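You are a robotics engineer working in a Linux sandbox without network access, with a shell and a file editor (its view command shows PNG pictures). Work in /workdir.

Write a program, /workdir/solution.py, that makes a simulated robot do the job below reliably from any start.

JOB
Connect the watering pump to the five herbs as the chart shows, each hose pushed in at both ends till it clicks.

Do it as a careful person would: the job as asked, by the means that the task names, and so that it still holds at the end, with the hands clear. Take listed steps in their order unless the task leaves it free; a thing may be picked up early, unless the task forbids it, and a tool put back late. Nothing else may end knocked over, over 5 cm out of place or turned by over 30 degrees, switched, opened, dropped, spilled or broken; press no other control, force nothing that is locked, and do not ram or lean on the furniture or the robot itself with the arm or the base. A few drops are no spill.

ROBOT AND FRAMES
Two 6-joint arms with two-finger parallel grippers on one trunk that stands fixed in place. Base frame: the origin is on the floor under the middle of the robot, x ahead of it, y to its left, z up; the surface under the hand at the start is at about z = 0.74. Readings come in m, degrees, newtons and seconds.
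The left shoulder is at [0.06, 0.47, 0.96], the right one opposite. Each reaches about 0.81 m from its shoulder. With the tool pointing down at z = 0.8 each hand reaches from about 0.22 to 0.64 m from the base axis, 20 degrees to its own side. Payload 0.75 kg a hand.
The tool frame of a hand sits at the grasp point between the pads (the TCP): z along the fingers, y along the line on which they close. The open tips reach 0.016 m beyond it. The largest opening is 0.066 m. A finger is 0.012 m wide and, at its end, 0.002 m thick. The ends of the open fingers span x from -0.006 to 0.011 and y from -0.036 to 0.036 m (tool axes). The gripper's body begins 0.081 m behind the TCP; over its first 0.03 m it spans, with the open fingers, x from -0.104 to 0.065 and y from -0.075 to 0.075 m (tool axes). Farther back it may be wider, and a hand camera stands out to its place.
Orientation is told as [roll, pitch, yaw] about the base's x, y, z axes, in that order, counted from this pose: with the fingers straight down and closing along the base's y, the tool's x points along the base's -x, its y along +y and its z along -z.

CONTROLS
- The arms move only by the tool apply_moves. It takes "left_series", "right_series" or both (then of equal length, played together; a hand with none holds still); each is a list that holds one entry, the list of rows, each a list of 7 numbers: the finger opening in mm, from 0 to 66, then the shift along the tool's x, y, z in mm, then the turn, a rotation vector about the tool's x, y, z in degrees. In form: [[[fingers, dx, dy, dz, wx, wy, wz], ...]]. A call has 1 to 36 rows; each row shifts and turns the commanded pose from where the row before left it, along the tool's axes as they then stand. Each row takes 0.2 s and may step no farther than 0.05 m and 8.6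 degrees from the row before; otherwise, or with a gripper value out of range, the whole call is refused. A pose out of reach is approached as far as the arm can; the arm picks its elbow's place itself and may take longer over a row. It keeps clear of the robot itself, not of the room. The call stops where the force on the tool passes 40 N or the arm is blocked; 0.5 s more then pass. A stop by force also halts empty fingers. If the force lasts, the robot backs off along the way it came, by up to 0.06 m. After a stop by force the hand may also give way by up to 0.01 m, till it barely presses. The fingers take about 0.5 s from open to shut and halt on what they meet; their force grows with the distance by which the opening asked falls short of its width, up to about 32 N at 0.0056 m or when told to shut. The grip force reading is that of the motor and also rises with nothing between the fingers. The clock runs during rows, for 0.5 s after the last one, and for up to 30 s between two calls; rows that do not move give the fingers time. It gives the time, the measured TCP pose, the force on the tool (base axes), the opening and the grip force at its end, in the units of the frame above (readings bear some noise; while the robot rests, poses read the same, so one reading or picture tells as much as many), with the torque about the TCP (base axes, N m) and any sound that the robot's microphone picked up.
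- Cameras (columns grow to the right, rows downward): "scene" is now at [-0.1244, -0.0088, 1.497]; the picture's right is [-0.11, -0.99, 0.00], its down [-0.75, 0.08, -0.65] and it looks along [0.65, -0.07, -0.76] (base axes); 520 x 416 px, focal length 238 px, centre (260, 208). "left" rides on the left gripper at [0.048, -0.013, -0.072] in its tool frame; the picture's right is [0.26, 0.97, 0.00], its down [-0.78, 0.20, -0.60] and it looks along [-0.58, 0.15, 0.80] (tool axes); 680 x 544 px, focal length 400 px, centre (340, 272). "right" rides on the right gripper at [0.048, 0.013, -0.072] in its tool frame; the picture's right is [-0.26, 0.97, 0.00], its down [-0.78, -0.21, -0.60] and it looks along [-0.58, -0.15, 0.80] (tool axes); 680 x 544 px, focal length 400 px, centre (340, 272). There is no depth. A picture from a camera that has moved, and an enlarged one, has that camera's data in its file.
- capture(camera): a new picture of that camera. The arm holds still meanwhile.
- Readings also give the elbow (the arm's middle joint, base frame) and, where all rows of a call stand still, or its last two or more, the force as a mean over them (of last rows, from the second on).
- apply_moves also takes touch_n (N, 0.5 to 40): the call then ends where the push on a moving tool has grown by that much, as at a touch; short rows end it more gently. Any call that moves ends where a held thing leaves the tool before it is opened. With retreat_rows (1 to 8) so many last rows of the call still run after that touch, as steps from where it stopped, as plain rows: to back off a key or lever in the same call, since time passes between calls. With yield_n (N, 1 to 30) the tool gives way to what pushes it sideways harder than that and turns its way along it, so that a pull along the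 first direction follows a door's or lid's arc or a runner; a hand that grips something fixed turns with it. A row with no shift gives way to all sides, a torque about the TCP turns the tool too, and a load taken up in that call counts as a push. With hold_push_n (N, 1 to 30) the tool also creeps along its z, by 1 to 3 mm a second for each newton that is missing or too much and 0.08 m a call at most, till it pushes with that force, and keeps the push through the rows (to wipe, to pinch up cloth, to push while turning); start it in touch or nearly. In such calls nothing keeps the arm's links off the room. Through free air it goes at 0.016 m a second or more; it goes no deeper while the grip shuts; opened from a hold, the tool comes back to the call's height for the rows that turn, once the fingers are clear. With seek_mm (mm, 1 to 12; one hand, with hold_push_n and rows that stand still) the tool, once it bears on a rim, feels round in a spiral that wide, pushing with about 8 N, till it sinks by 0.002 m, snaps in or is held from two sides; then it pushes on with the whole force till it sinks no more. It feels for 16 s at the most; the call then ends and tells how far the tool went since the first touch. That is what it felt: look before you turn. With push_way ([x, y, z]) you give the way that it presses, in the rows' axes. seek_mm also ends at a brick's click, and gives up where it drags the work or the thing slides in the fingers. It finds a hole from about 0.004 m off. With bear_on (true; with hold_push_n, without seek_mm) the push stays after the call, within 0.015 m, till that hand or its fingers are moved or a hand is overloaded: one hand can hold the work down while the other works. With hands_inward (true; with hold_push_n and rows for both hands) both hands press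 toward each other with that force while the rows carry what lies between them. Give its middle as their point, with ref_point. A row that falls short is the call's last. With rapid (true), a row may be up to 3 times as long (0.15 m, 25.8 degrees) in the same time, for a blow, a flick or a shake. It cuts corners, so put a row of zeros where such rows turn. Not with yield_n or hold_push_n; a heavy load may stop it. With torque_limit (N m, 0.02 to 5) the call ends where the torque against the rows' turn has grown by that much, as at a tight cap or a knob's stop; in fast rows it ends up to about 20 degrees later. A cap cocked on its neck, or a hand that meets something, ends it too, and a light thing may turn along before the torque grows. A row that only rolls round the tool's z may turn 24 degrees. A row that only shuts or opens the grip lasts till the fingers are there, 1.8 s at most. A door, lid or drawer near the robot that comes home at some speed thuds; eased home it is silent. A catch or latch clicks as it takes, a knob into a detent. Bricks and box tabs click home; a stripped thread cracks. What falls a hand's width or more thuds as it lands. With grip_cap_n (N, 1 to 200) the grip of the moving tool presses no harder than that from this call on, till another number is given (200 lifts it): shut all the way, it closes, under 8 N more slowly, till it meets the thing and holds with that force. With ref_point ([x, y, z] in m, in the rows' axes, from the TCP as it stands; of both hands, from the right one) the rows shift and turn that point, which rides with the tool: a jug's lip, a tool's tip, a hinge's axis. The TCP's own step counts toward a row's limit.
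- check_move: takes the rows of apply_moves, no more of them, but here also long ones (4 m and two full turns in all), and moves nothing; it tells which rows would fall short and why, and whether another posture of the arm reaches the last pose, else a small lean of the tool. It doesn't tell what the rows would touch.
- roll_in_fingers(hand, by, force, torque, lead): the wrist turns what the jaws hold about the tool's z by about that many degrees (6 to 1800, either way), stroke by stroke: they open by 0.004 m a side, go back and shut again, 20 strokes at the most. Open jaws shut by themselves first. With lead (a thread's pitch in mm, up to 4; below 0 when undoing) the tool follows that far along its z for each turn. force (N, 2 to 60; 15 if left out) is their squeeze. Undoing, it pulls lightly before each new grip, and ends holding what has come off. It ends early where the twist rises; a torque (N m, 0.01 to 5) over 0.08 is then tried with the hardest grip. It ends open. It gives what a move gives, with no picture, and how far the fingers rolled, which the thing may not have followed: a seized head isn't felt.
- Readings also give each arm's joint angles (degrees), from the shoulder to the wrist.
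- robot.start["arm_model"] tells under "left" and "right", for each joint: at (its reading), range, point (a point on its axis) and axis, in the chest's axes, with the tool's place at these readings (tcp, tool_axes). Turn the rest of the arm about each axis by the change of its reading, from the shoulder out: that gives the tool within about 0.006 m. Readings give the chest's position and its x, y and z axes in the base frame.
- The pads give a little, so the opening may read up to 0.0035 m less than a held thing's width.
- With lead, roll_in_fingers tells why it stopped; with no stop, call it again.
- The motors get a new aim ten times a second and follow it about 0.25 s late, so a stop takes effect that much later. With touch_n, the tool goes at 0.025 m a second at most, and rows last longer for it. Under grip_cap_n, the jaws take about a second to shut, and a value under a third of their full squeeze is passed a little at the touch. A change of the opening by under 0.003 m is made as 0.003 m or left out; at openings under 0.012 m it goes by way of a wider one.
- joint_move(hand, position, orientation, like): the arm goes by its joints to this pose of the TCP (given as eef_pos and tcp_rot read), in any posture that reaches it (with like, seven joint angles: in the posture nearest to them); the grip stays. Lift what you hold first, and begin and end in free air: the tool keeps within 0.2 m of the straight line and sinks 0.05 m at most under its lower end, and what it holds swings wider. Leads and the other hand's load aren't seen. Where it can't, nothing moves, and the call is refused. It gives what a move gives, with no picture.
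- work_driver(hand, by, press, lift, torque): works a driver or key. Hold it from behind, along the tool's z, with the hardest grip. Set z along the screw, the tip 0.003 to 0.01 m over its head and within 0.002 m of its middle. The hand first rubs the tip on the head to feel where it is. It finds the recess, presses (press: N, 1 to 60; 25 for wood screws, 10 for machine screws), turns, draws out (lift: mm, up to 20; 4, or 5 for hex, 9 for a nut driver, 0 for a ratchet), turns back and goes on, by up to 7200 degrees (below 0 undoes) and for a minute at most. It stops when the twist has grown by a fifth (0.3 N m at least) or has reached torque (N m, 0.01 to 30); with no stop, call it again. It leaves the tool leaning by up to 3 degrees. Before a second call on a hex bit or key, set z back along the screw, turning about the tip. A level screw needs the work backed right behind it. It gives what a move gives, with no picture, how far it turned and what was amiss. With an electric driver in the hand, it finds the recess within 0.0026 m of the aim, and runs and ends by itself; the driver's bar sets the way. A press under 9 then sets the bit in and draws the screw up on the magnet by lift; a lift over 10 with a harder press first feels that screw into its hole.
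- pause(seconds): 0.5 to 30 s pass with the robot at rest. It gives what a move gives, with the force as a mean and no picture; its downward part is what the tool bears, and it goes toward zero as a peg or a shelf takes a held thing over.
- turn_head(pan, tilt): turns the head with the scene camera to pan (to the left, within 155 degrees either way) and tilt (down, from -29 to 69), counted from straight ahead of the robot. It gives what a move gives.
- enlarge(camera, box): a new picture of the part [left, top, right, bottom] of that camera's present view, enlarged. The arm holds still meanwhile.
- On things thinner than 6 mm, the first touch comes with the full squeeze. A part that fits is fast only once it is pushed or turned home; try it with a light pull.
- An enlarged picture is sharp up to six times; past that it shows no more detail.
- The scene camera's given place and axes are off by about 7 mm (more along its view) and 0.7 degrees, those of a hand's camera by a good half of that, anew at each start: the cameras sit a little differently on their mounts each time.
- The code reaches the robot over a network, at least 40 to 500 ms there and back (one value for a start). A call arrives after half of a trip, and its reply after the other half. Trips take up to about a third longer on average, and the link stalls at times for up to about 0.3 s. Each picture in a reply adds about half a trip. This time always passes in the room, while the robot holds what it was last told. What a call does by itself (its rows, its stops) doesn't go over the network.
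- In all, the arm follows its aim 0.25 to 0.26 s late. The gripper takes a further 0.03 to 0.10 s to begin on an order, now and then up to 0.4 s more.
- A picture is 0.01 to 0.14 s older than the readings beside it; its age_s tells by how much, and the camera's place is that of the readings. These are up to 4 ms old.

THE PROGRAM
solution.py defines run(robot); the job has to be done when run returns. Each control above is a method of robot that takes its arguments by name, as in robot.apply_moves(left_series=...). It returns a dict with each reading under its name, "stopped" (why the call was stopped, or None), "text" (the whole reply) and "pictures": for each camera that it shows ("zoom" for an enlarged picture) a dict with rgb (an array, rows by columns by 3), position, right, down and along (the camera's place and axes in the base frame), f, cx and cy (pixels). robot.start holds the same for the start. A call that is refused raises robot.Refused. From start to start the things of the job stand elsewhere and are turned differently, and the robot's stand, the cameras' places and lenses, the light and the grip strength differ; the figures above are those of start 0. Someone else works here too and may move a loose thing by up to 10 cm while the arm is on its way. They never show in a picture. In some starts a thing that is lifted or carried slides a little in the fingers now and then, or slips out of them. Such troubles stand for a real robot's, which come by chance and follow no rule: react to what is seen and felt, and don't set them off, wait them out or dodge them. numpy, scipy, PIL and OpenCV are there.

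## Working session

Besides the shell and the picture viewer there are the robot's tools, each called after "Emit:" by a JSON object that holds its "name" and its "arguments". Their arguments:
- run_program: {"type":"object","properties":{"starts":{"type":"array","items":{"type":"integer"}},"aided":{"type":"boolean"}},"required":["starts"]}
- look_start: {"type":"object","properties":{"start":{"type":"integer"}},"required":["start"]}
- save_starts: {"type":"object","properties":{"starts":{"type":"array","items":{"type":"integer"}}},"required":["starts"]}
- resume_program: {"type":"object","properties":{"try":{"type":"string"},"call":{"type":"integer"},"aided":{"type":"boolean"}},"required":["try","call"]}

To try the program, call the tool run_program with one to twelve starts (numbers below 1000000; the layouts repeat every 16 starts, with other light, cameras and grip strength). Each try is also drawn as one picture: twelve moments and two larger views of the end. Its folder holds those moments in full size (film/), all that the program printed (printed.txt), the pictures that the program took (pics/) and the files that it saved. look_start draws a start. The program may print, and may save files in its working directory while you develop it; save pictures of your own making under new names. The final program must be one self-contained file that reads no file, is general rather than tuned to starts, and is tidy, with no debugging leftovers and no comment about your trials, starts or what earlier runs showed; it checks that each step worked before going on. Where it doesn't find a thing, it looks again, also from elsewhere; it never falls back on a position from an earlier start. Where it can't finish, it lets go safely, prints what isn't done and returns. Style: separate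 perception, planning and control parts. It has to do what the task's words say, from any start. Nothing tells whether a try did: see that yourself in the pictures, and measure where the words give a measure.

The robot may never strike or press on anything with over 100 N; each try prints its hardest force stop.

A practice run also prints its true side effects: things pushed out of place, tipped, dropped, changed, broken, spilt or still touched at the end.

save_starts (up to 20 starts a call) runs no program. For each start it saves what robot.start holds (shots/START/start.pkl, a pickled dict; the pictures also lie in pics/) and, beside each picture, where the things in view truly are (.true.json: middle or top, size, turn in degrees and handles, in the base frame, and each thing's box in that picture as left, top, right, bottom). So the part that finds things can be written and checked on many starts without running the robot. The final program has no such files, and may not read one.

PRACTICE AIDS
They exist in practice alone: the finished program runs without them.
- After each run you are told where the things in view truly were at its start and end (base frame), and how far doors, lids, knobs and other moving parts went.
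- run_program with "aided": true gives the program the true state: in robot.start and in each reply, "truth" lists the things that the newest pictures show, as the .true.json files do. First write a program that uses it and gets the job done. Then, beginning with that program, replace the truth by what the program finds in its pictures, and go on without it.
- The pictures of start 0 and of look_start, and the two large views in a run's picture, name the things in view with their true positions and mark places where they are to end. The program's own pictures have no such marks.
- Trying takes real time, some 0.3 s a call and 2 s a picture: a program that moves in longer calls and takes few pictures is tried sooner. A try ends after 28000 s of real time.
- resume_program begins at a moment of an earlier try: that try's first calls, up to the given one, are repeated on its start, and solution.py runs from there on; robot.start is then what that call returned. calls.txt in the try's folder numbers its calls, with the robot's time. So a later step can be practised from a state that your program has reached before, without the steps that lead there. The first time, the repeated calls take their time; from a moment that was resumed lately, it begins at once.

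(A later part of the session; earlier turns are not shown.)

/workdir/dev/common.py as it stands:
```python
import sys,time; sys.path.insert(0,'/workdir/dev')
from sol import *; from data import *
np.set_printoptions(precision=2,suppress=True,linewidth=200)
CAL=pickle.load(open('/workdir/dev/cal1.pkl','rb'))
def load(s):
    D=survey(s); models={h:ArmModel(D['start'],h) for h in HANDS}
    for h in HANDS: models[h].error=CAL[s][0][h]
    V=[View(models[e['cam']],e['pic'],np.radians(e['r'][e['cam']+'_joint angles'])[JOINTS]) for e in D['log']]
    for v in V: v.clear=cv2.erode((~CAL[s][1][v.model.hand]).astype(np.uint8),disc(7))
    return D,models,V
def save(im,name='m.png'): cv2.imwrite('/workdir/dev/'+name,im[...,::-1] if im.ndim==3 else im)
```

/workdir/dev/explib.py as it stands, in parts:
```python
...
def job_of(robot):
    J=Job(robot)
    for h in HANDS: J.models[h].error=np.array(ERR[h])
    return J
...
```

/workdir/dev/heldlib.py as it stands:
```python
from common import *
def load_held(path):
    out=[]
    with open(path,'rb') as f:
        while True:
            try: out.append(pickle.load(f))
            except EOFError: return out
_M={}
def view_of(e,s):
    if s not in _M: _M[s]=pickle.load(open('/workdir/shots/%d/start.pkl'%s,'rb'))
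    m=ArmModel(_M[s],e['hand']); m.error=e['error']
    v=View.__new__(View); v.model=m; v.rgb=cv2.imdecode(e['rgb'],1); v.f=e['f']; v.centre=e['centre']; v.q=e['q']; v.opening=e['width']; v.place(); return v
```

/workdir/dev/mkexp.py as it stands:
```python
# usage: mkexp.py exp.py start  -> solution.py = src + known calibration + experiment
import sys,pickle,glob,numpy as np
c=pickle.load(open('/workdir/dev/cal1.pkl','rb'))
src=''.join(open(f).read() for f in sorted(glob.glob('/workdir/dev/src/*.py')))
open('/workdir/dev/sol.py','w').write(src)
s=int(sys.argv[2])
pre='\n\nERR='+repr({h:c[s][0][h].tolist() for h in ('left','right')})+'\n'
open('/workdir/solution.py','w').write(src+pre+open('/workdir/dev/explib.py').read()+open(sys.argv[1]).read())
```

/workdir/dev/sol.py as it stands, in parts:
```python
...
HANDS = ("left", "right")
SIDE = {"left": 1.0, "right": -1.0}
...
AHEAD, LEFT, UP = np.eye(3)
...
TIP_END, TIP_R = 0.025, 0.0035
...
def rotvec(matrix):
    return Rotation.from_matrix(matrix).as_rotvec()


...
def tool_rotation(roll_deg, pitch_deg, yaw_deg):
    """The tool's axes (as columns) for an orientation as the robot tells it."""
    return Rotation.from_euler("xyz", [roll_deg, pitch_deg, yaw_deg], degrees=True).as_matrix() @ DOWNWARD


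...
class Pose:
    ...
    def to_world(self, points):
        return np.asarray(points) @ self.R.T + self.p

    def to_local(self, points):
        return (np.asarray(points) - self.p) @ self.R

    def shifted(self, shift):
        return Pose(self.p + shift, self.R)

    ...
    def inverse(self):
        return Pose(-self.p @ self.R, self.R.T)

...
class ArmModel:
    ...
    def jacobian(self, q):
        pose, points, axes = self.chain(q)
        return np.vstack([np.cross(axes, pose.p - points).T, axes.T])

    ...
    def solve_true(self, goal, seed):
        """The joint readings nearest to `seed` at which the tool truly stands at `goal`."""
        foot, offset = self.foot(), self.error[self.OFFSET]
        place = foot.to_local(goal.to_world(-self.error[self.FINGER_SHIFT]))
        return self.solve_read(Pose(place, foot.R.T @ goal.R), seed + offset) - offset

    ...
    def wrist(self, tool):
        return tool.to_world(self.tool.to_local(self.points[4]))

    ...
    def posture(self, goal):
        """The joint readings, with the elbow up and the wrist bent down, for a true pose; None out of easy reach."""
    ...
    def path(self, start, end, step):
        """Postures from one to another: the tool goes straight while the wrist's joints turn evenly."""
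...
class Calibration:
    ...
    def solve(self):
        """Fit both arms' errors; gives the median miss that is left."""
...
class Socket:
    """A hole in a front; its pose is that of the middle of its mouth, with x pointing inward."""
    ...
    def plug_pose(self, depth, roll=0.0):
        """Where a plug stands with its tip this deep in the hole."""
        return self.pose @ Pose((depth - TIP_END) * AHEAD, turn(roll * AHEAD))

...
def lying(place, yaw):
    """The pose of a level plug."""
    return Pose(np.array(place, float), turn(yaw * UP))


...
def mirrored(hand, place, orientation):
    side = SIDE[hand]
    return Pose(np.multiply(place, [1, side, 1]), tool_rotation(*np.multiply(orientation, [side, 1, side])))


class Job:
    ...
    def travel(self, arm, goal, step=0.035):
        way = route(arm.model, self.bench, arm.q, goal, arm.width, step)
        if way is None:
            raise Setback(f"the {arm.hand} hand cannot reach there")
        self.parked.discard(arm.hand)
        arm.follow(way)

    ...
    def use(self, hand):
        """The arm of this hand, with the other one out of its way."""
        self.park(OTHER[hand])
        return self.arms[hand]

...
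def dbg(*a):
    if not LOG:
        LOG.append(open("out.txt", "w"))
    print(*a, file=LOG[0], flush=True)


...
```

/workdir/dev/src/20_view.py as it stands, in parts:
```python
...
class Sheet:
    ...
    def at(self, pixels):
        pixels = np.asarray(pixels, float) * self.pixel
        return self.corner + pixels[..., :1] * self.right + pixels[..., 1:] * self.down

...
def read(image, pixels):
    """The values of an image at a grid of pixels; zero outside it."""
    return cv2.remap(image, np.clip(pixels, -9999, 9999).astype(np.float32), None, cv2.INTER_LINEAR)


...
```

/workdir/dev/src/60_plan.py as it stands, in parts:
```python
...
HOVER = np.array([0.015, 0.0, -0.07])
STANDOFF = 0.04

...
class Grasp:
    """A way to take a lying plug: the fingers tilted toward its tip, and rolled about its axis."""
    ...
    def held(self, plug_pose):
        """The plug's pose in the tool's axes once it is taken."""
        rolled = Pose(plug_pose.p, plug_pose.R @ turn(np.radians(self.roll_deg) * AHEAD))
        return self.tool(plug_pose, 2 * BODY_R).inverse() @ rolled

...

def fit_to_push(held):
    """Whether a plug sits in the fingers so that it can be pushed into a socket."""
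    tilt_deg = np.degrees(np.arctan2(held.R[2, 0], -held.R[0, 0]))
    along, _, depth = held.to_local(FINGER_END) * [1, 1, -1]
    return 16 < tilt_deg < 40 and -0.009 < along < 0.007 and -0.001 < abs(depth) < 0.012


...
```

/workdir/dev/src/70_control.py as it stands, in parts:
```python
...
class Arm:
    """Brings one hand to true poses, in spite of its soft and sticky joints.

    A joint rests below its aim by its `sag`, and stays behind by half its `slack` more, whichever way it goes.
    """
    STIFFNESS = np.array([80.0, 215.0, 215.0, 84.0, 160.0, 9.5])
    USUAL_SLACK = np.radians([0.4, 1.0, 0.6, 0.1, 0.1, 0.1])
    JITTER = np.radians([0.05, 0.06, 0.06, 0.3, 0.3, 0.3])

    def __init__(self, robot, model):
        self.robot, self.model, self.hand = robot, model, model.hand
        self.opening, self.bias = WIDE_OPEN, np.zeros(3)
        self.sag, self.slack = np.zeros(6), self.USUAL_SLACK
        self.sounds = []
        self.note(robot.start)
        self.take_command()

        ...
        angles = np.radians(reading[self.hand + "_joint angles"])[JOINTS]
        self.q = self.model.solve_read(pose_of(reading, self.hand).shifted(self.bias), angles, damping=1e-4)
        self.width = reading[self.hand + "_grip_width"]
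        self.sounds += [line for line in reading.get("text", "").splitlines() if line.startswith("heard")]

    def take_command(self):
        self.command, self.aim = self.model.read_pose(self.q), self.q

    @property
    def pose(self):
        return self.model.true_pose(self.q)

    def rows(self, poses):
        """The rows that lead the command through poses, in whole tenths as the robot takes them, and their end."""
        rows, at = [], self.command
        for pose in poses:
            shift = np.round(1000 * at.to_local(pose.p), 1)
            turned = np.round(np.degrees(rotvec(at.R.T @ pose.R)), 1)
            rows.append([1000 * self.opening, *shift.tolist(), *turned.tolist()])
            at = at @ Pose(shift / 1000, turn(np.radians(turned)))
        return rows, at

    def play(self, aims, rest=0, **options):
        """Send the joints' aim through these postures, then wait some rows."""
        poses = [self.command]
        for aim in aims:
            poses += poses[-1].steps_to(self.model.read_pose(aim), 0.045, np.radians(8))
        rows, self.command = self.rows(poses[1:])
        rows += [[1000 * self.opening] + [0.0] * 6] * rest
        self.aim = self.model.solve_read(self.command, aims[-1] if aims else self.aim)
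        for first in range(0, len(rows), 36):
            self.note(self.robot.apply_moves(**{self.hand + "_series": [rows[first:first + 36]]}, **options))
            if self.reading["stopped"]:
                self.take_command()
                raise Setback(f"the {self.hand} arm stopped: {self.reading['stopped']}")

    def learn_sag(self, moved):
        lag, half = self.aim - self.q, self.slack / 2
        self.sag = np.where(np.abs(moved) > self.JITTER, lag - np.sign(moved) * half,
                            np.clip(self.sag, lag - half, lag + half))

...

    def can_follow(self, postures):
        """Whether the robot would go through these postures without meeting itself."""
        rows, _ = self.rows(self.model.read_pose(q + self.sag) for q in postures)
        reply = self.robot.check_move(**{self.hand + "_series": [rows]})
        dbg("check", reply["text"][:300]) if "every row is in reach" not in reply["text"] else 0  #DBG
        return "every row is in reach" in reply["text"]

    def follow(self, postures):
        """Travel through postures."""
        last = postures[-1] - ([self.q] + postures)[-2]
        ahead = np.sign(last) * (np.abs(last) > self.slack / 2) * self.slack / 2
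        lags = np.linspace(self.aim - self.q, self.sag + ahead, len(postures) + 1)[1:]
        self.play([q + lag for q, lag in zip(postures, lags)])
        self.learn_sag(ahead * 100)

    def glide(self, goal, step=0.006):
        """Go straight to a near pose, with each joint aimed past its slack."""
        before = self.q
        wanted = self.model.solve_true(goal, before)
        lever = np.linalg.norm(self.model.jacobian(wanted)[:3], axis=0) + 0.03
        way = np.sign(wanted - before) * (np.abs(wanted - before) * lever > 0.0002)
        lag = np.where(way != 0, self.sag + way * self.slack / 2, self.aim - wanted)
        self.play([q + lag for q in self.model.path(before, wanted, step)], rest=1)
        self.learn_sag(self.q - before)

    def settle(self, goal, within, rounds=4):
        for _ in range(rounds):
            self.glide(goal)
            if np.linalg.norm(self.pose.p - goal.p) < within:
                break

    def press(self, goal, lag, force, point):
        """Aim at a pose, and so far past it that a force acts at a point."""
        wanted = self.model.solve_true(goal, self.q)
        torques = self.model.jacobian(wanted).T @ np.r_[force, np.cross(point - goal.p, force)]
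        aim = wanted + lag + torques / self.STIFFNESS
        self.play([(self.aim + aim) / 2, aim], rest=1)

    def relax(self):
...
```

View /workdir/dev/m.png

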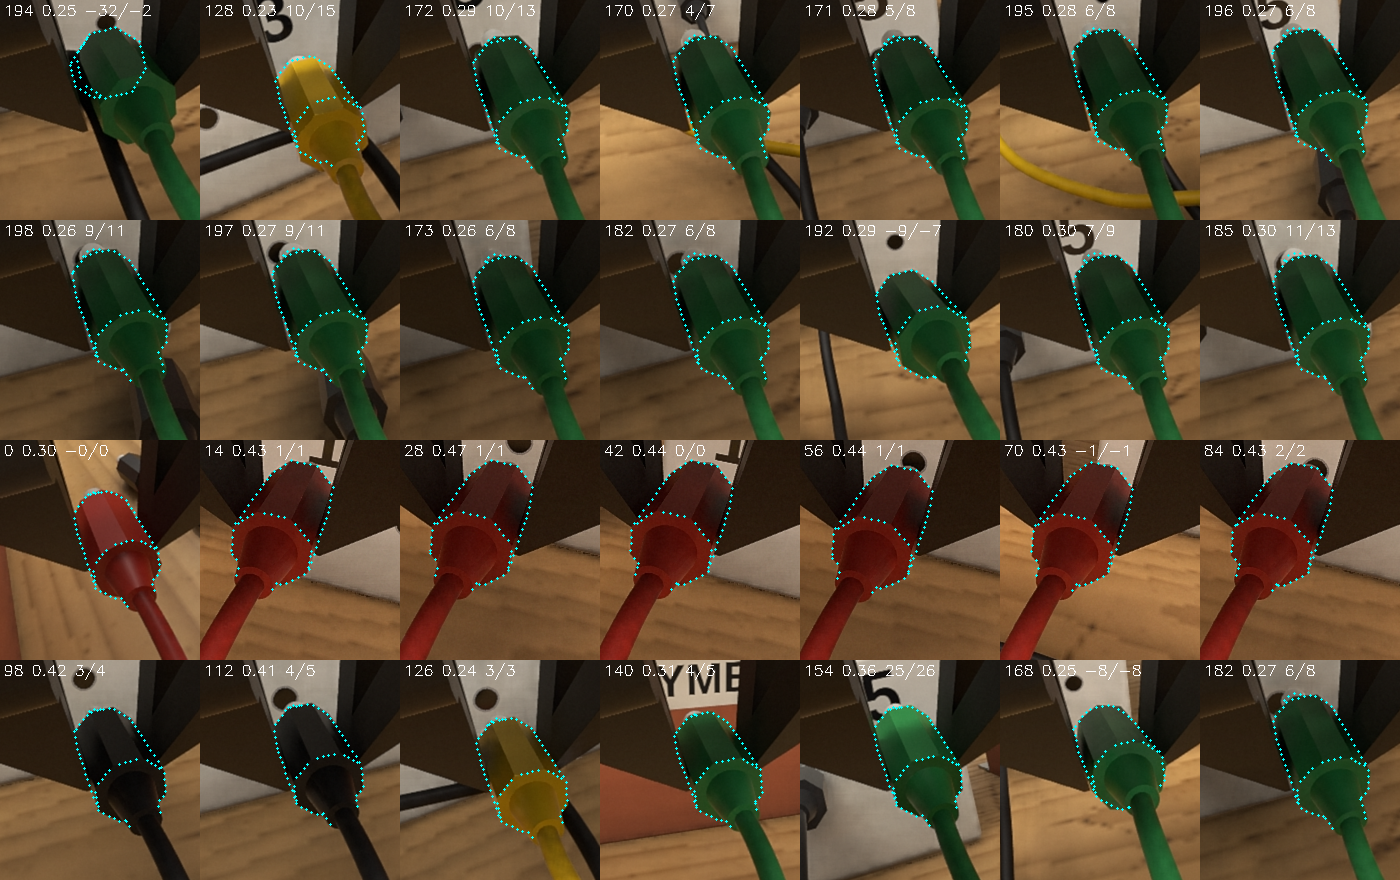

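```bash
cd /workdir/dev; python - <<'E'
from heldlib import *
H=load_held('held017_0.pkl'); print([(i,e['width']) for i,e in enumerate(H) if e['width']>0.0157])
p='/workdir/dev/src/70_control.py'; s=open(p).read()
a=s.index('    def learn_sag'); b=s.index('    def can_follow')
s=s[:a]+'''    @property
    def lag(self):
        return self.sag + self.way * self.slack / 2

    def lever(self):
        return np.linalg.norm(self.model.jacobian(self.q)[:3], axis=0) + 0.03

    def learn_sag(self, before):
        """Correct the sag by what the joints show that moved or fell behind; small misses are mostly jitter."""
        miss, lever = self.aim - self.q - self.lag, self.lever()
        telling = (self.way * (self.q - before) * lever > 0.0005) | (self.way * miss > 0)
        self.sag = self.sag + telling * miss * np.minimum(1.0, 0.35 + np.abs(miss) * lever / 0.004)

    def measure_slack(self):
        lags, middle = [], self.aim
        for way in (1, -1):
            for degrees in (1.5, 2.0, 2.5):
                self.play([middle + way * np.radians(degrees)], rest=1)
                lags.append(way * (self.aim - self.q))
        dbg("slack", np.round(np.degrees(2 * np.mean(lags, axis=0)), 2).tolist())  #DBG
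        self.slack = np.clip(2 * np.mean(lags, axis=0), 0.5 * self.USUAL_SLACK, 2 * self.USUAL_SLACK)

'''+s[b:]
a=s.index('    def follow'); b=s.index('    def settle')
s=s[:a]+'''    def follow(self, postures):
        """Travel through postures."""
        before = ([self.q] + postures)[-2]
        self.way = np.sign(postures[-1] - before)
        lags = np.linspace(self.aim - self.q, self.lag, len(postures) + 1)[1:]
        self.play([q + lag for q, lag in zip(postures, lags)])
        lag = self.aim - self.q
        self.sag = np.clip(self.sag, lag - self.slack / 2, lag + self.slack / 2)
        self.learn_sag(np.where(np.abs(postures[-1] - before) > self.slack, before, self.q))

    def glide(self, goal, step=0.006):
        """Go straight to a near pose, with each joint aimed past its slack."""
        before = self.q
        wanted = self.model.solve_true(goal, before)
        self.way = np.where(np.abs(wanted - before) * self.lever() > 0.0012, np.sign(wanted - before), self.way)
        self.play([q + self.lag for q in self.model.path(before, wanted, step)], rest=1)
        self.learn_sag(before)

'''+s[b:]
s=s.replace('''    def press(self, goal, lag, force, point):''','''    def press(self, goal, force, point):''')
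s=s.replace('''        aim = wanted + lag + torques / self.STIFFNESS
        self.play([(self.aim + aim) / 2, aim], rest=1)
''','''        self.play(list(np.linspace(self.aim, wanted + self.lag + torques / self.STIFFNESS, 4)[1:]))
''')
s=s.replace('''    USUAL_SLACK = np.radians([0.4, 1.0, 0.6, 0.1, 0.1, 0.1])
    JITTER = np.radians([0.05, 0.06, 0.06, 0.3, 0.3, 0.3])
''','''    USUAL_SLACK = np.radians([0.4, 1.2, 0.8, 0.1, 0.1, 0.1])
''')
s=s.replace("self.sag, self.slack = np.zeros(6), self.USUAL_SLACK","self.sag, self.slack, self.way = np.zeros(6), self.USUAL_SLACK, np.zeros(6)")
s=s.replace('''in whole tenths as the robot takes them, and their end''','''with shifts as fine as the robot takes them; and their end''')
s=s.replace("turned = np.round(np.degrees(rotvec(at.R.T @ pose.R)), 1)","turned = np.round(np.degrees(rotvec(at.R.T @ pose.R)), 2)")
open(p,'w').write(s)
p='/workdir/dev/src/60_plan.py'; s=open(p).read()
s=s.replace("STANDOFF = 0.04","STANDOFF = 0.036")
s=s.replace('''def fit_to_push(held):''','''def approach(model, socket, held, roll, depth):
    """The tool's pose with a held plug's tip at a depth in a socket, or before it.

    The way curves in from one side, so that even the first joint keeps turning one way.
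    """
    tool = socket.plug_pose(depth, roll) @ held.inverse()
    rates = np.linalg.solve(model.jacobian(model.solve_true(tool, model.home + model.BENT)),
                            np.vstack([socket.pose.R[:, :2], np.zeros((3, 2))]))[0]
    return tool.shifted(-np.sign(rates.prod()) * 0.008 * (min(depth, 0.0) / STANDOFF) ** 2 * socket.pose.R[:, 1])


def fit_to_push(held):''')
s=s.replace('''    rates = np.linalg.solve(model.jacobian(model.solve_true(tool, model.home + model.BENT)),
                            np.vstack([socket.pose.R[:, :2], np.zeros((3, 2))]))[0]
    return tool.shifted(-np.sign(rates.prod()) * 0.008 * (min(depth, 0.0) / STANDOFF) ** 2 * socket.pose.R[:, 1])
''','''    side = np.sign((model.wrist(socket.plug_pose(0.0, roll) @ held.inverse()) - model.points[1]) @ socket.pose.R[:, 1])
    return tool.shifted(side * 0.008 * (min(depth, 0.0) / STANDOFF) ** 2 * socket.pose.R[:, 1])
''')
open(p,'w').write(s)
E
cat > e1.py <<'E'
def run(robot):
    J=job_of(robot); held=Grasp('left',27,0).held(lying([0.3,0,0.748],0)); E=[]
    for h in HANDS:
        a=J.use(h); m=a.model; a.opening=0.0
        J.travel(a,mirrored(h,(0.40,0.12,0.88),(0,-20,0))); a.measure_slack()
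        for y,roll in ((0.07,0),(0.0,8),(0.2,0),(0.4,16),(0.3,8),(0.49,16),(0.035,0),(0.12,0)):
            k=Socket(Pose(np.array([0.44 if y>0.05 else 0.47,y*SIDE[h],0.86 if y>0.05 else 0.85]),np.eye(3))); roll=-np.radians(roll)*SIDE[h]*(1 if y<0.1 else -1)
            T=lambda d: approach(m,k,held,roll,d)
            tip=lambda: k.pose.to_local((a.pose@held).to_world(TIP_END*AHEAD))*1000
            if m.posture(T(-STANDOFF)) is None: dbg('skip',h,y); continue
            J.travel(a,Pose(np.array([0.33,(y+0.08)*SIDE[h],0.86]),tool_rotation(0,-20,50*SIDE[h]))); J.travel(a,T(-STANDOFF),step=0.025); o=[tip()-[0,(T(-STANDOFF).p-T(0).p)[1]*1000,0]]; robot.pause(seconds=0.7)
            for d in (-0.025,-0.016,-0.010,-0.006,-0.003):
                a.glide(T(d)); o.append(tip()-[0,(T(d).p-T(0).p)[1]*1000,0])
                if d==-0.016: robot.pause(seconds=0.7)
            for d in (0.001,0.005): a.press(T(d),np.zeros(3),k.pose.p); o.append(tip()); E.append(o[-1]-[d*1000,0,0])
            dbg(h[0],y,*[x[1:] for x in o],'x %.1f %.1f'%(o[-2][0],o[-1][0]))
    dbg('rms',np.sqrt(np.mean(np.square(E),0)).round(2).tolist(),'mean',np.mean(E,0).round(2).tolist())
E
python mkexp.py e1.py 0
```

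```text
[(194, 0.0165)]
```

Emit:
{"name": "run_program", "arguments": {"starts": [0], "aided": true}}

```text
start 0: the program ran to its end; ended at 316 s after 192 calls; force stops 0; side effects: none; picture: runs/020_start0/film.png
truly, at the start (base frame, m): red hose middle [0.392, 0.049, 0.744]; red plug middle [0.351, 0.32, 0.748], turned 5.0 degrees; red plug middle [0.438, -0.221, 0.748], turned 19.0 degrees; blue hose middle [0.219, 0.039, 0.743]; blue plug middle [0.215, 0.318, 0.748], turned 16.0 degrees; blue plug middle [0.224, -0.239, 0.748], turned 34.0 degrees; yellow hose middle [0.319, -0.089, 0.743]; yellow plug middle [0.305, 0.189, 0.748], turned 18.0 degrees; yellow plug middle [0.333, -0.368, 0.748], turned 26.0 degrees; black hose middle [0.38, -0.028, 0.743]; black plug middle [0.392, 0.248, 0.748], turned 27.0 degrees; black plug middle [0.391, -0.304, 0.748], turned 19.0 degrees; green hose middle [0.252, -0.039, 0.743]; green plug middle [0.259, 0.24, 0.748], turned 17.0 degrees; green plug middle [0.245, -0.317, 0.748], turned 15.0 degrees
truly, at the end (base frame, m): red hose middle [0.392, 0.049, 0.744]; red plug middle [0.351, 0.32, 0.748], turned 5.0 degrees; red plug middle [0.438, -0.221, 0.748], turned 19.0 degrees; blue hose middle [0.219, 0.039, 0.743]; blue plug middle [0.215, 0.318, 0.748], turned 16.0 degrees; blue plug middle [0.224, -0.239, 0.748], turned 34.0 degrees; yellow hose middle [0.319, -0.089, 0.743]; yellow plug middle [0.305, 0.189, 0.748], turned 18.0 degrees; yellow plug middle [0.333, -0.368, 0.748], turned 26.0 degrees; black hose middle [0.38, -0.028, 0.743]; black plug middle [0.392, 0.248, 0.748], turned 27.0 degrees; black plug middle [0.391, -0.304, 0.748], turned 19.0 degrees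; green hose middle [0.252, -0.039, 0.743]; green plug middle [0.259, 0.24, 0.748], turned 17.0 degrees; green plug middle [0.245, -0.317, 0.748], turned 15.0 degrees; watering chart middle [0.792, -0.078, 0.873], turned -99.0 degrees
```

```bash
cat /workdir/runs/020_start0/out.txt
```

```text
slack [0.26, 1.35, 0.82, 0.47, 0.44, 0.27]
l 0.07 [ 2.7 -3.4] [-1.7 -2.4] [ 1.4 -0.8] [0.3 0.4] [-0.  -0.6] [-1.4 -0.6] [-0.1  0.1] [ 0.1 -0.1] x 0.9 5.1
l 0.0 [1.4 0.9] [-3.  -0.1] [ 0.7 -0.9] [-0.3  0.1] [-1.  -1.2] [ 1.2 -0.9] [-0.   1.3] [-1.   1.6] x 1.1 5.0
l 0.2 [ 2.7 -3.9] [ 0.1 -6.5] [-1.3  0.2] [-0.5 -0.5] [0.2 0.3] [-0.5 -0. ] [-0.3  0.5] [-1.1  0.1] x 0.6 3.6
l 0.4 [ 3.  -1.1] [-1.4 -0.1] [-0.5  0.1] [ 0.5 -0.9] [-1.1 -0. ] [0.  0.1] [-0.3  0.3] [0.5 0.8] x 1.1 4.7
l 0.3 [0.7 0.7] [-1.9  0.2] [ 0.3 -1.7] [-0.8  0.5] [ 1.8 -0.2] [-0.4  0.4] [-0.3 -0.9] [-0.9  0. ] x -0.2 4.0
l 0.49 [ 1.7 -1. ] [-0.9 -1.9] [-1.   0.3] [-0.2 -0.5] [0.1 0.2] [-0.3 -0.5] [ 0.  -0.2] [-0.5 -0.2] x 1.5 4.8
l 0.035 [-0.1 -0.6] [-1.6  0.6] [ 1.3 -0.4] [0.4 0. ] [-0.1 -0. ] [ 0.4 -1.4] [-0.2 -0.2] [-0.2 -0.8] x -1.0 4.6
l 0.12 [ 4.  -3.6] [-3.   0.4] [0.6 0.3] [-0.5 -1. ] [ 1.3 -0.8] [-0.5  0.9] [-1.3  0.3] [-1.7  0.8] x 1.6 5.8
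slack [0.46, 1.4, 0.98, 0.28, 0.05, 0.31]
r 0.07 [-3.3 -4.4] [ 2.8 -3.1] [-0.4  0.7] [-0.   0.3] [0.8 0.2] [-0.4 -0. ] [-0.3  0.4] [0.5 0.2] x 0.7 4.8
r 0.0 [ 0.3 -2.1] [0.9 0.5] [-0.1  0.8] [ 0.6 -0.7] [ 0.5 -0.1] [-0.6  0. ] [0.9 0. ] [1.3 0.9] x 0.4 4.0
r 0.2 [-4.7 -4. ] [ 0.1 -4. ] [-0.4 -0.3] [-0.7 -0.2] [1.  0.1] [-0.   0.2] [0.4 0.1] [1.  0.5] x 0.4 5.6
r 0.4 [-3.3  2.1] [4.5 2.3] [-2.7  0.9] [1.5 0.2] [ 0.2 -0. ] [ 1.1 -0.6] [-0.9 -0.4] [-1.  -1.3] x 0.0 4.4
r 0.3 [-2.5  1.3] [ 2.1 -1. ] [ 0.3 -0.7] [ 1.1 -0.7] [-0.5 -0.1] [-0.2  0.2] [-1.8  1.1] [-1.2  0.8] x 0.2 3.8
r 0.49 [-1.8 -0. ] [ 2.2 -1.7] [-1.1  0.2] [-0.3  0.3] [ 0.6 -0.9] [ 0.3 -0.2] [ 0.  -0.1] [ 0.3 -0. ] x 0.1 4.4
r 0.035 [-1.1 -2.1] [ 0.2 -0.9] [ 0.6 -1.1] [ 0.4 -0.3] [ 0.6 -0.1] [-0.4  0.7] [0.1 0.2] [-0.1 -0.2] x 0.8 4.9
r 0.12 [-5.6 -2.2] [ 0.8 -0.4] [ 1.3 -0.2] [ 0.1 -0.6] [-0.1 -0.6] [ 0.  -0.1] [1.2 0.2] [ 1.6 -0. ] x 1.3 5.6
rms [0.74, 0.85, 0.63] mean [-0.36, -0.16, 0.18]
```

```bash
cd /workdir/dev; wc -l src/*; cat build.py; cat src/00_head.py src/10_model.py src/20_view.py
```

```text
  129 src/00_head.py
  138 src/10_model.py
  102 src/20_view.py
  125 src/30_calib.py
  119 src/40_sockets.py
  227 src/50_plugs.py
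    4 src/55_chart.py
  253 src/60_plan.py
  141 src/70_control.py
  265 src/80_job.py
   37 src/99_dbg.py
 1540 total
# build.py [dev|final|exp.py]
import glob,sys,re
mode=sys.argv[1] if len(sys.argv)>1 else ''
parts=[open(f).read() for f in sorted(glob.glob('/workdir/dev/src/*.py'))]
src=''.join(parts)
open('/workdir/dev/sol.py','w').write(src)
if mode=='final':
    src=''.join(l for p in parts if not p.startswith('#DBGFILE') for l in p.splitlines(True) if not l.rstrip().endswith('#DBG'))
    open('/workdir/solution.py','w').write(src)
elif mode=='dev': open('/workdir/solution.py','w').write(src)
elif mode: open('/workdir/solution.py','w').write(src+open(mode).read())
"""Connect the watering pump to the five herbs as the chart shows.

The hand cameras first calibrate both arms on the wood grain of the table, then
find the sockets and read the chart.  Each plug is picked up, measured between
the fingers, lined up with its socket and pushed in till it clicks.

Parts: geometry, arm model, perception, planning, control, the job.
Lengths are in metres and angles in radians unless a name says otherwise.
"""
import itertools
from dataclasses import dataclass, field
from functools import cached_property

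import cv2
import numpy as np
from scipy import ndimage
from scipy.cluster.hierarchy import fclusterdata
from scipy.optimize import least_squares, linear_sum_assignment
from scipy.spatial.transform import Rotation

HANDS = ("left", "right")
SIDE = {"left": 1.0, "right": -1.0}
OTHER = {"left": "right", "right": "left"}
AHEAD, LEFT, UP = np.eye(3)
TABLE_Z = 0.74

# A plug along its axis, counted from the middle of its body toward its tip.
BODY_HALF, BODY_R = 0.013, 0.008
TIP_END, TIP_R = 0.025, 0.0035
CONE_END, CONE_R = -0.024, (0.005, 0.0032)
HOSE_LENGTH = 0.51
SEATED_DEPTH = TIP_END - BODY_HALF

# The fronts of the pump and the planters.
SOCKET_Z, SOCKET_R = TABLE_Z + 0.040, 0.0038
OUTLET_PITCH = 0.036
FRONT_TOP, LEAVES_TOP = TABLE_Z + 0.090, TABLE_Z + 0.200
LABEL_RISE, LABEL_SIZE = 0.032, (0.076, 0.024)

# The gripper in its tool axes: the corners of the finger on the side of +y when shut, at three levels,
# and the low and high corners of its rail, its motor, its bracket and its camera.
FINGER_END = np.array([0.0035, 0.0, 0.0164])
FINGER = np.array([[[-0.0015, 0.0, 0.0164], [0.0085, 0.0, 0.0164], [0.0085, 0.0017, 0.0164], [-0.0015, 0.0017, 0.0164]],
                   [[-0.025, 0.0057, -0.045], [0.025, 0.0057, -0.045], [0.025, 0.028, -0.045], [-0.025, 0.028, -0.045]],
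                   [[-0.018, 0.006, -0.072], [0.018, 0.006, -0.072], [0.018, 0.028, -0.072], [-0.018, 0.028, -0.072]]])
GRIPPER_BOXES = np.array([[[-0.021, -0.076, -0.098], [0.018, 0.076, -0.072]],
                          [[-0.04, -0.03, -0.17], [0.03, 0.03, -0.098]],
                          [[-0.104, -0.022, -0.135], [-0.04, 0.022, -0.098]],
                          [[0.042, -0.028, -0.09], [0.066, 0.028, -0.068]]])
WIDE_OPEN = 0.066

# The robot's own platform, just behind the table's edge.
PLATFORM_X, PLATFORM_Z = 0.17, 0.83


# =============================================================== geometry

DOWNWARD = np.diag([-1.0, 1.0, -1.0])


def unit(v):
    return v / np.linalg.norm(v, axis=-1, keepdims=True)


def turn(rotvec):
    """The rotation matrix of a rotation vector."""
    return cv2.Rodrigues(np.asarray(rotvec, float))[0]


def rotvec(matrix):
    return Rotation.from_matrix(matrix).as_rotvec()


def nearest_rotation(matrix):
    u, _, vt = np.linalg.svd(matrix)
    return u @ vt


def tool_rotation(roll_deg, pitch_deg, yaw_deg):
    """The tool's axes (as columns) for an orientation as the robot tells it."""
    return Rotation.from_euler("xyz", [roll_deg, pitch_deg, yaw_deg], degrees=True).as_matrix() @ DOWNWARD


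def heading(yaw):
    return np.array([np.cos(yaw), np.sin(yaw), 0.0])


def grid(*axes):
    return np.array(list(itertools.product(*axes)))


def yaw_of(direction):
    return float(np.arctan2(direction[1], direction[0]))


@dataclass
class Pose:
    p: np.ndarray
    R: np.ndarray

    def to_world(self, points):
        return np.asarray(points) @ self.R.T + self.p

    def to_local(self, points):
        return (np.asarray(points) - self.p) @ self.R

    def shifted(self, shift):
        return Pose(self.p + shift, self.R)

    def moved(self, shift):
        """Shifted along its own axes."""
        return Pose(self.to_world(shift), self.R)

    def __matmul__(self, other):
        return Pose(self.to_world(other.p), self.R @ other.R)

    def inverse(self):
        return Pose(-self.p @ self.R, self.R.T)

    def toward(self, other, share):
        """The pose that lies this share of the way to another."""
        return Pose(self.p + share * (other.p - self.p), self.R @ turn(share * rotvec(self.R.T @ other.R)))

    def steps_to(self, other, step, step_turn):
        far = np.linalg.norm(other.p - self.p) / step
        turned = np.linalg.norm(rotvec(self.R.T @ other.R)) / step_turn
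        count = max(1, int(np.ceil(max(far, turned))))
        return [self.toward(other, (i + 1) / count) for i in range(count)]


# ============================================================== arm model

JOINTS = [0, 1, 3, 4, 5, 6]


def camera_pose(picture):
    axes = np.stack([picture["right"], picture["down"], picture["along"]], axis=1)
    return Pose(np.array(picture["position"], float), nearest_rotation(axes))


class ArmModel:
    """One arm's kinematics, both as its motors read it and as it truly stands.

    `error` holds what the readings leave out: six joint offsets, the tilt and
    shift of the arm's foot, the shift and turn of the camera on its mount, and
    the shift of the fingers.
    """
    OFFSET, FOOT_TILT, FOOT_SHIFT, CAMERA_SHIFT, CAMERA_TURN, FINGER_SHIFT = (
        slice(0, 6), slice(6, 8), slice(8, 11), slice(11, 14), slice(14, 17), slice(17, 20))
    ERROR_SPREAD = np.array([0.035] * 6 + [0.008] * 2 + [0.0015] * 3 + [0.004] * 3 + [0.007] * 3 + [0.001] * 3)
    EASY_REACH, LIMIT_MARGIN, LEAST_BEND = 0.585, np.radians(4), np.radians(9)

    def __init__(self, start, hand):
        told = start["arm_model"][hand]
        chest = np.array(start["chest position"], float)
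        self.hand = hand
        self.home = np.radians(told["at"])[JOINTS]
        self.limits = np.radians(told["range"])[JOINTS]
        self.points = np.array(told["point"])[JOINTS] + chest
        self.axes = unit(np.array(told["axis"])[JOINTS])
        self.tool = Pose(told["tcp"] + chest, nearest_rotation(np.array(told["tool_axes"]).T))
        camera = camera_pose(start["pictures"][hand])
        self.mount = Pose(self.tool.to_local(camera.p), self.tool.R.T @ camera.R)
        self.error = np.zeros(len(self.ERROR_SPREAD))

    def chain(self, q):
        """The tool's pose as read, and a point on each joint's axis, and these axes."""
        rotation, shift = np.eye(3), np.zeros(3)
        points, axes = np.empty((6, 3)), np.empty((6, 3))
        for i in range(6):
            points[i], axes[i] = rotation @ self.points[i] + shift, rotation @ self.axes[i]
            rotation = rotation @ turn(self.axes[i] * (q[i] - self.home[i]))
            shift = points[i] - rotation @ self.points[i]
        return Pose(rotation @ self.tool.p + shift, rotation @ self.tool.R), points, axes

    def read_pose(self, q):
        return self.chain(q)[0]

    def jacobian(self, q):
        pose, points, axes = self.chain(q)
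        return np.vstack([np.cross(axes, pose.p - points).T, axes.T])

    def solve_read(self, goal, seed, damping=1e-6):
        """The joint readings nearest to `seed` at which the tool reads `goal`."""
        q = np.array(seed, float)
        for _ in range(25):
            pose, points, axes = self.chain(q)
            miss = np.r_[goal.p - pose.p, rotvec(goal.R @ pose.R.T)]
            if np.abs(miss).max() < 2e-6:
                break
            jac = np.vstack([np.cross(axes, pose.p - points).T, axes.T])
            step = np.linalg.solve(jac.T @ jac + damping * np.eye(6), jac.T @ miss)
            q += step * min(1.0, 0.3 / max(np.abs(step).max(), 1e-9))
        return q

    def foot(self):
        tilt = turn(np.r_[self.error[self.FOOT_TILT], 0.0])
        return Pose(self.points[1] - tilt @ self.points[1] + self.error[self.FOOT_SHIFT], tilt)

    def true_pose(self, q):
        pose, foot = self.read_pose(q + self.error[self.OFFSET]), self.foot()
        return Pose(foot.to_world(pose.to_world(self.error[self.FINGER_SHIFT])), foot.R @ pose.R)

    def solve_true(self, goal, seed):
        """The joint readings nearest to `seed` at which the tool truly stands at `goal`."""
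        foot, offset = self.foot(), self.error[self.OFFSET]
        place = foot.to_local(goal.to_world(-self.error[self.FINGER_SHIFT]))
        return self.solve_read(Pose(place, foot.R.T @ goal.R), seed + offset) - offset

    def place_point(self, q, point_of, place):
        """Turn the first three joints till a point of the arm is at a place."""
        q = np.array(q, float)
        for _ in range(20):
            pose, points, axes = self.chain(q)
            point = point_of(pose, points)
            if np.linalg.norm(place - point) < 1e-4:
                break
            jac = np.cross(axes[:3], point - points[:3]).T
            step = np.linalg.solve(jac.T @ jac + 1e-5 * np.eye(3), jac.T @ (place - point))
            q[:3] += step * min(1.0, 0.4 / np.abs(step).max())
        return q

    def wrist(self, tool):
        return tool.to_world(self.tool.to_local(self.points[4]))

    def stretch(self, tool):
        return float(np.linalg.norm(self.wrist(tool) - self.points[1]))

    def posture(self, goal):
        """The joint readings, with the elbow up and the wrist bent down, for a true pose; None out of easy reach."""
        wrist = self.wrist(goal)
        out = wrist - self.points[1]
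        if self.stretch(goal) > self.EASY_REACH or np.hypot(*out[:2]) < 0.15:
            return None
        swing = (yaw_of(out) - yaw_of(self.points[4] - self.points[1])) * np.sign(self.axes[0, 2])
        q = self.place_point(np.r_[self.home[0] + swing, 0.6, 1.6, 0, 0, 0], lambda _, points: points[4], wrist)
        straight, _, axes = self.chain(q)
        frame = nearest_rotation(np.stack([axes[3], axes[4], np.cross(axes[3], axes[4])], axis=1))
        bend = Rotation.from_matrix(frame.T @ goal.R @ straight.R.T @ frame).as_euler("XYX")
        q[3:] = bend * [1, 1, np.sign(axes[3] @ axes[5])]
        q = self.solve_true(goal, q - self.error[self.OFFSET])
        within = (q > self.limits[:, 0] + self.LIMIT_MARGIN) & (q < self.limits[:, 1] - self.LIMIT_MARGIN)
        reached = np.linalg.norm(self.true_pose(q).p - goal.p) < 1e-3
        return q if reached and within.all() and q[4] > self.LEAST_BEND else None

    def path(self, start, end, step):
        """Postures from one to another: the tool goes straight while the wrist's joints turn evenly."""
        first, last = self.read_pose(start), self.read_pose(end)
        turned = max(np.abs(end - start).max(), np.linalg.norm(rotvec(first.R.T @ last.R)))
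        count = int(np.ceil(max(np.linalg.norm(last.p - first.p) / step, turned / np.radians(7), 1)))
        return [self.place_point(start + share * (end - start), lambda pose, _: pose.p,
                                 first.p + share * (last.p - first.p))
                for share in np.arange(1, count) / count] + [end]

    def true_mount(self):
        place = self.mount.p + self.error[self.CAMERA_SHIFT] - self.error[self.FINGER_SHIFT]
        return Pose(place, turn(self.error[self.CAMERA_TURN]) @ self.mount.R)

    def true_camera(self, q):
        tool, mount = self.true_pose(q), self.true_mount()
        return Pose(tool.to_world(mount.p), tool.R @ mount.R)

    def joints_of_picture(self, picture, seed):
        camera = camera_pose(picture)
        rotation = camera.R @ self.mount.R.T
        return self.solve_read(Pose(camera.p - rotation @ self.mount.p, rotation), seed, damping=1e-4)


# ================================================= perception: pictures

class View:
    """A picture from a hand's camera, placed by the arm's model."""

    def __init__(self, model, picture, seed, opening=WIDE_OPEN):
        self.model = model
        self.rgb = np.ascontiguousarray(picture["rgb"])
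        self.f = float(picture["f"])
        self.centre = np.array([picture["cx"], picture["cy"]], float) - 0.5
        self.q = model.joints_of_picture(picture, seed)
        self.opening = opening
        self.place()

    def place(self):
        self.tool, self.camera = self.model.true_pose(self.q), self.model.true_camera(self.q)

    @cached_property
    def clear(self):
        """One where the hand's own fingers are not in the picture."""
        mask = np.ones(self.rgb.shape[:2], np.uint8)
        for side, levels in itertools.product((1, -1), (FINGER[:2], FINGER[1:])):
            corners = (levels.reshape(-1, 3) + [0, self.opening / 2, 0]) * [1, side, 1]
            hull = cv2.convexHull(self.project(self.tool.to_world(corners)).astype(np.float32))
            cv2.fillConvexPoly(mask, np.round(hull).astype(np.int32), 0)
        return mask

    @cached_property
    def colours(self):
        return colour_maps(self)

    @cached_property
    def shades(self):
        """The picture with equal steps for equal ratios of light, in the shade as in the open."""
        return np.log(cv2.GaussianBlur(self.rgb.astype(np.float32), (0, 0), 0.9) + 10.0)

    def project(self, points):
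        local = self.camera.to_local(points)
        return self.centre + self.f * local[..., :2] / np.maximum(local[..., 2:], 1e-4)

    def rays(self, pixels):
        flat = (np.asarray(pixels, float) - self.centre) / self.f
        return unit(np.concatenate([flat, np.ones_like(flat[..., :1])], axis=-1)) @ self.camera.R.T

    def on_plane(self, pixels, origin, normal):
        rays = self.rays(pixels)
        return self.camera.p + rays * ((origin - self.camera.p) @ normal / (rays @ normal))[..., None]

    def on_level(self, pixels, z):
        return self.on_plane(pixels, z * UP, UP)

    def sample(self, image, points):
        """The values of an image of this view at a grid of points in the room."""
        return read(image, self.project(points))

    def flatten(self, sheet):
        """The picture as it falls on a sheet, and where on the sheet it shows anything."""
        return self.sample(self.rgb, sheet.points), self.sample(self.clear * 255, sheet.points) == 255


class Sheet:
    """A rectangle in the room with a grid of pixels on it."""

    def __init__(self, corner, right, down, size, pixel):
        self.corner, self.right, self.down, self.pixel = corner, right, down, pixel
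        self.shape = (int(round(size[1] / pixel)), int(round(size[0] / pixel)))
        rows, columns = np.indices(self.shape)
        self.points = self.at(np.stack([columns, rows], axis=-1)).astype(np.float32)

    def at(self, pixels):
        pixels = np.asarray(pixels, float) * self.pixel
        return self.corner + pixels[..., :1] * self.right + pixels[..., 1:] * self.down

    def pixels(self, points):
        shift = np.asarray(points) - self.corner
        return np.stack([shift @ self.right, shift @ self.down], axis=-1) / self.pixel


def table_sheet(z, pixel):
    """The part of the table before the robot, seen from above."""
    return Sheet(np.array([0.66, 0.66, z]), np.array([0.0, -1.0, 0.0]), np.array([-1.0, 0.0, 0.0]),
                 (1.32, 0.52), pixel)


def disc(diameter):
    size = int(round(diameter)) | 1
    return cv2.getStructuringElement(cv2.MORPH_ELLIPSE, (size, size))


def grey(rgb):
    return cv2.cvtColor(rgb, cv2.COLOR_RGB2GRAY)


def read(image, pixels):
    """The values of an image at a grid of pixels; zero outside it."""
    return cv2.remap(image, np.clip(pixels, -9999, 9999).astype(np.float32), None, cv2.INTER_LINEAR)


def bilinear(image, pixels):
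    return ndimage.map_coordinates(image, [pixels[..., 1], pixels[..., 0]], order=1, mode="nearest")
```

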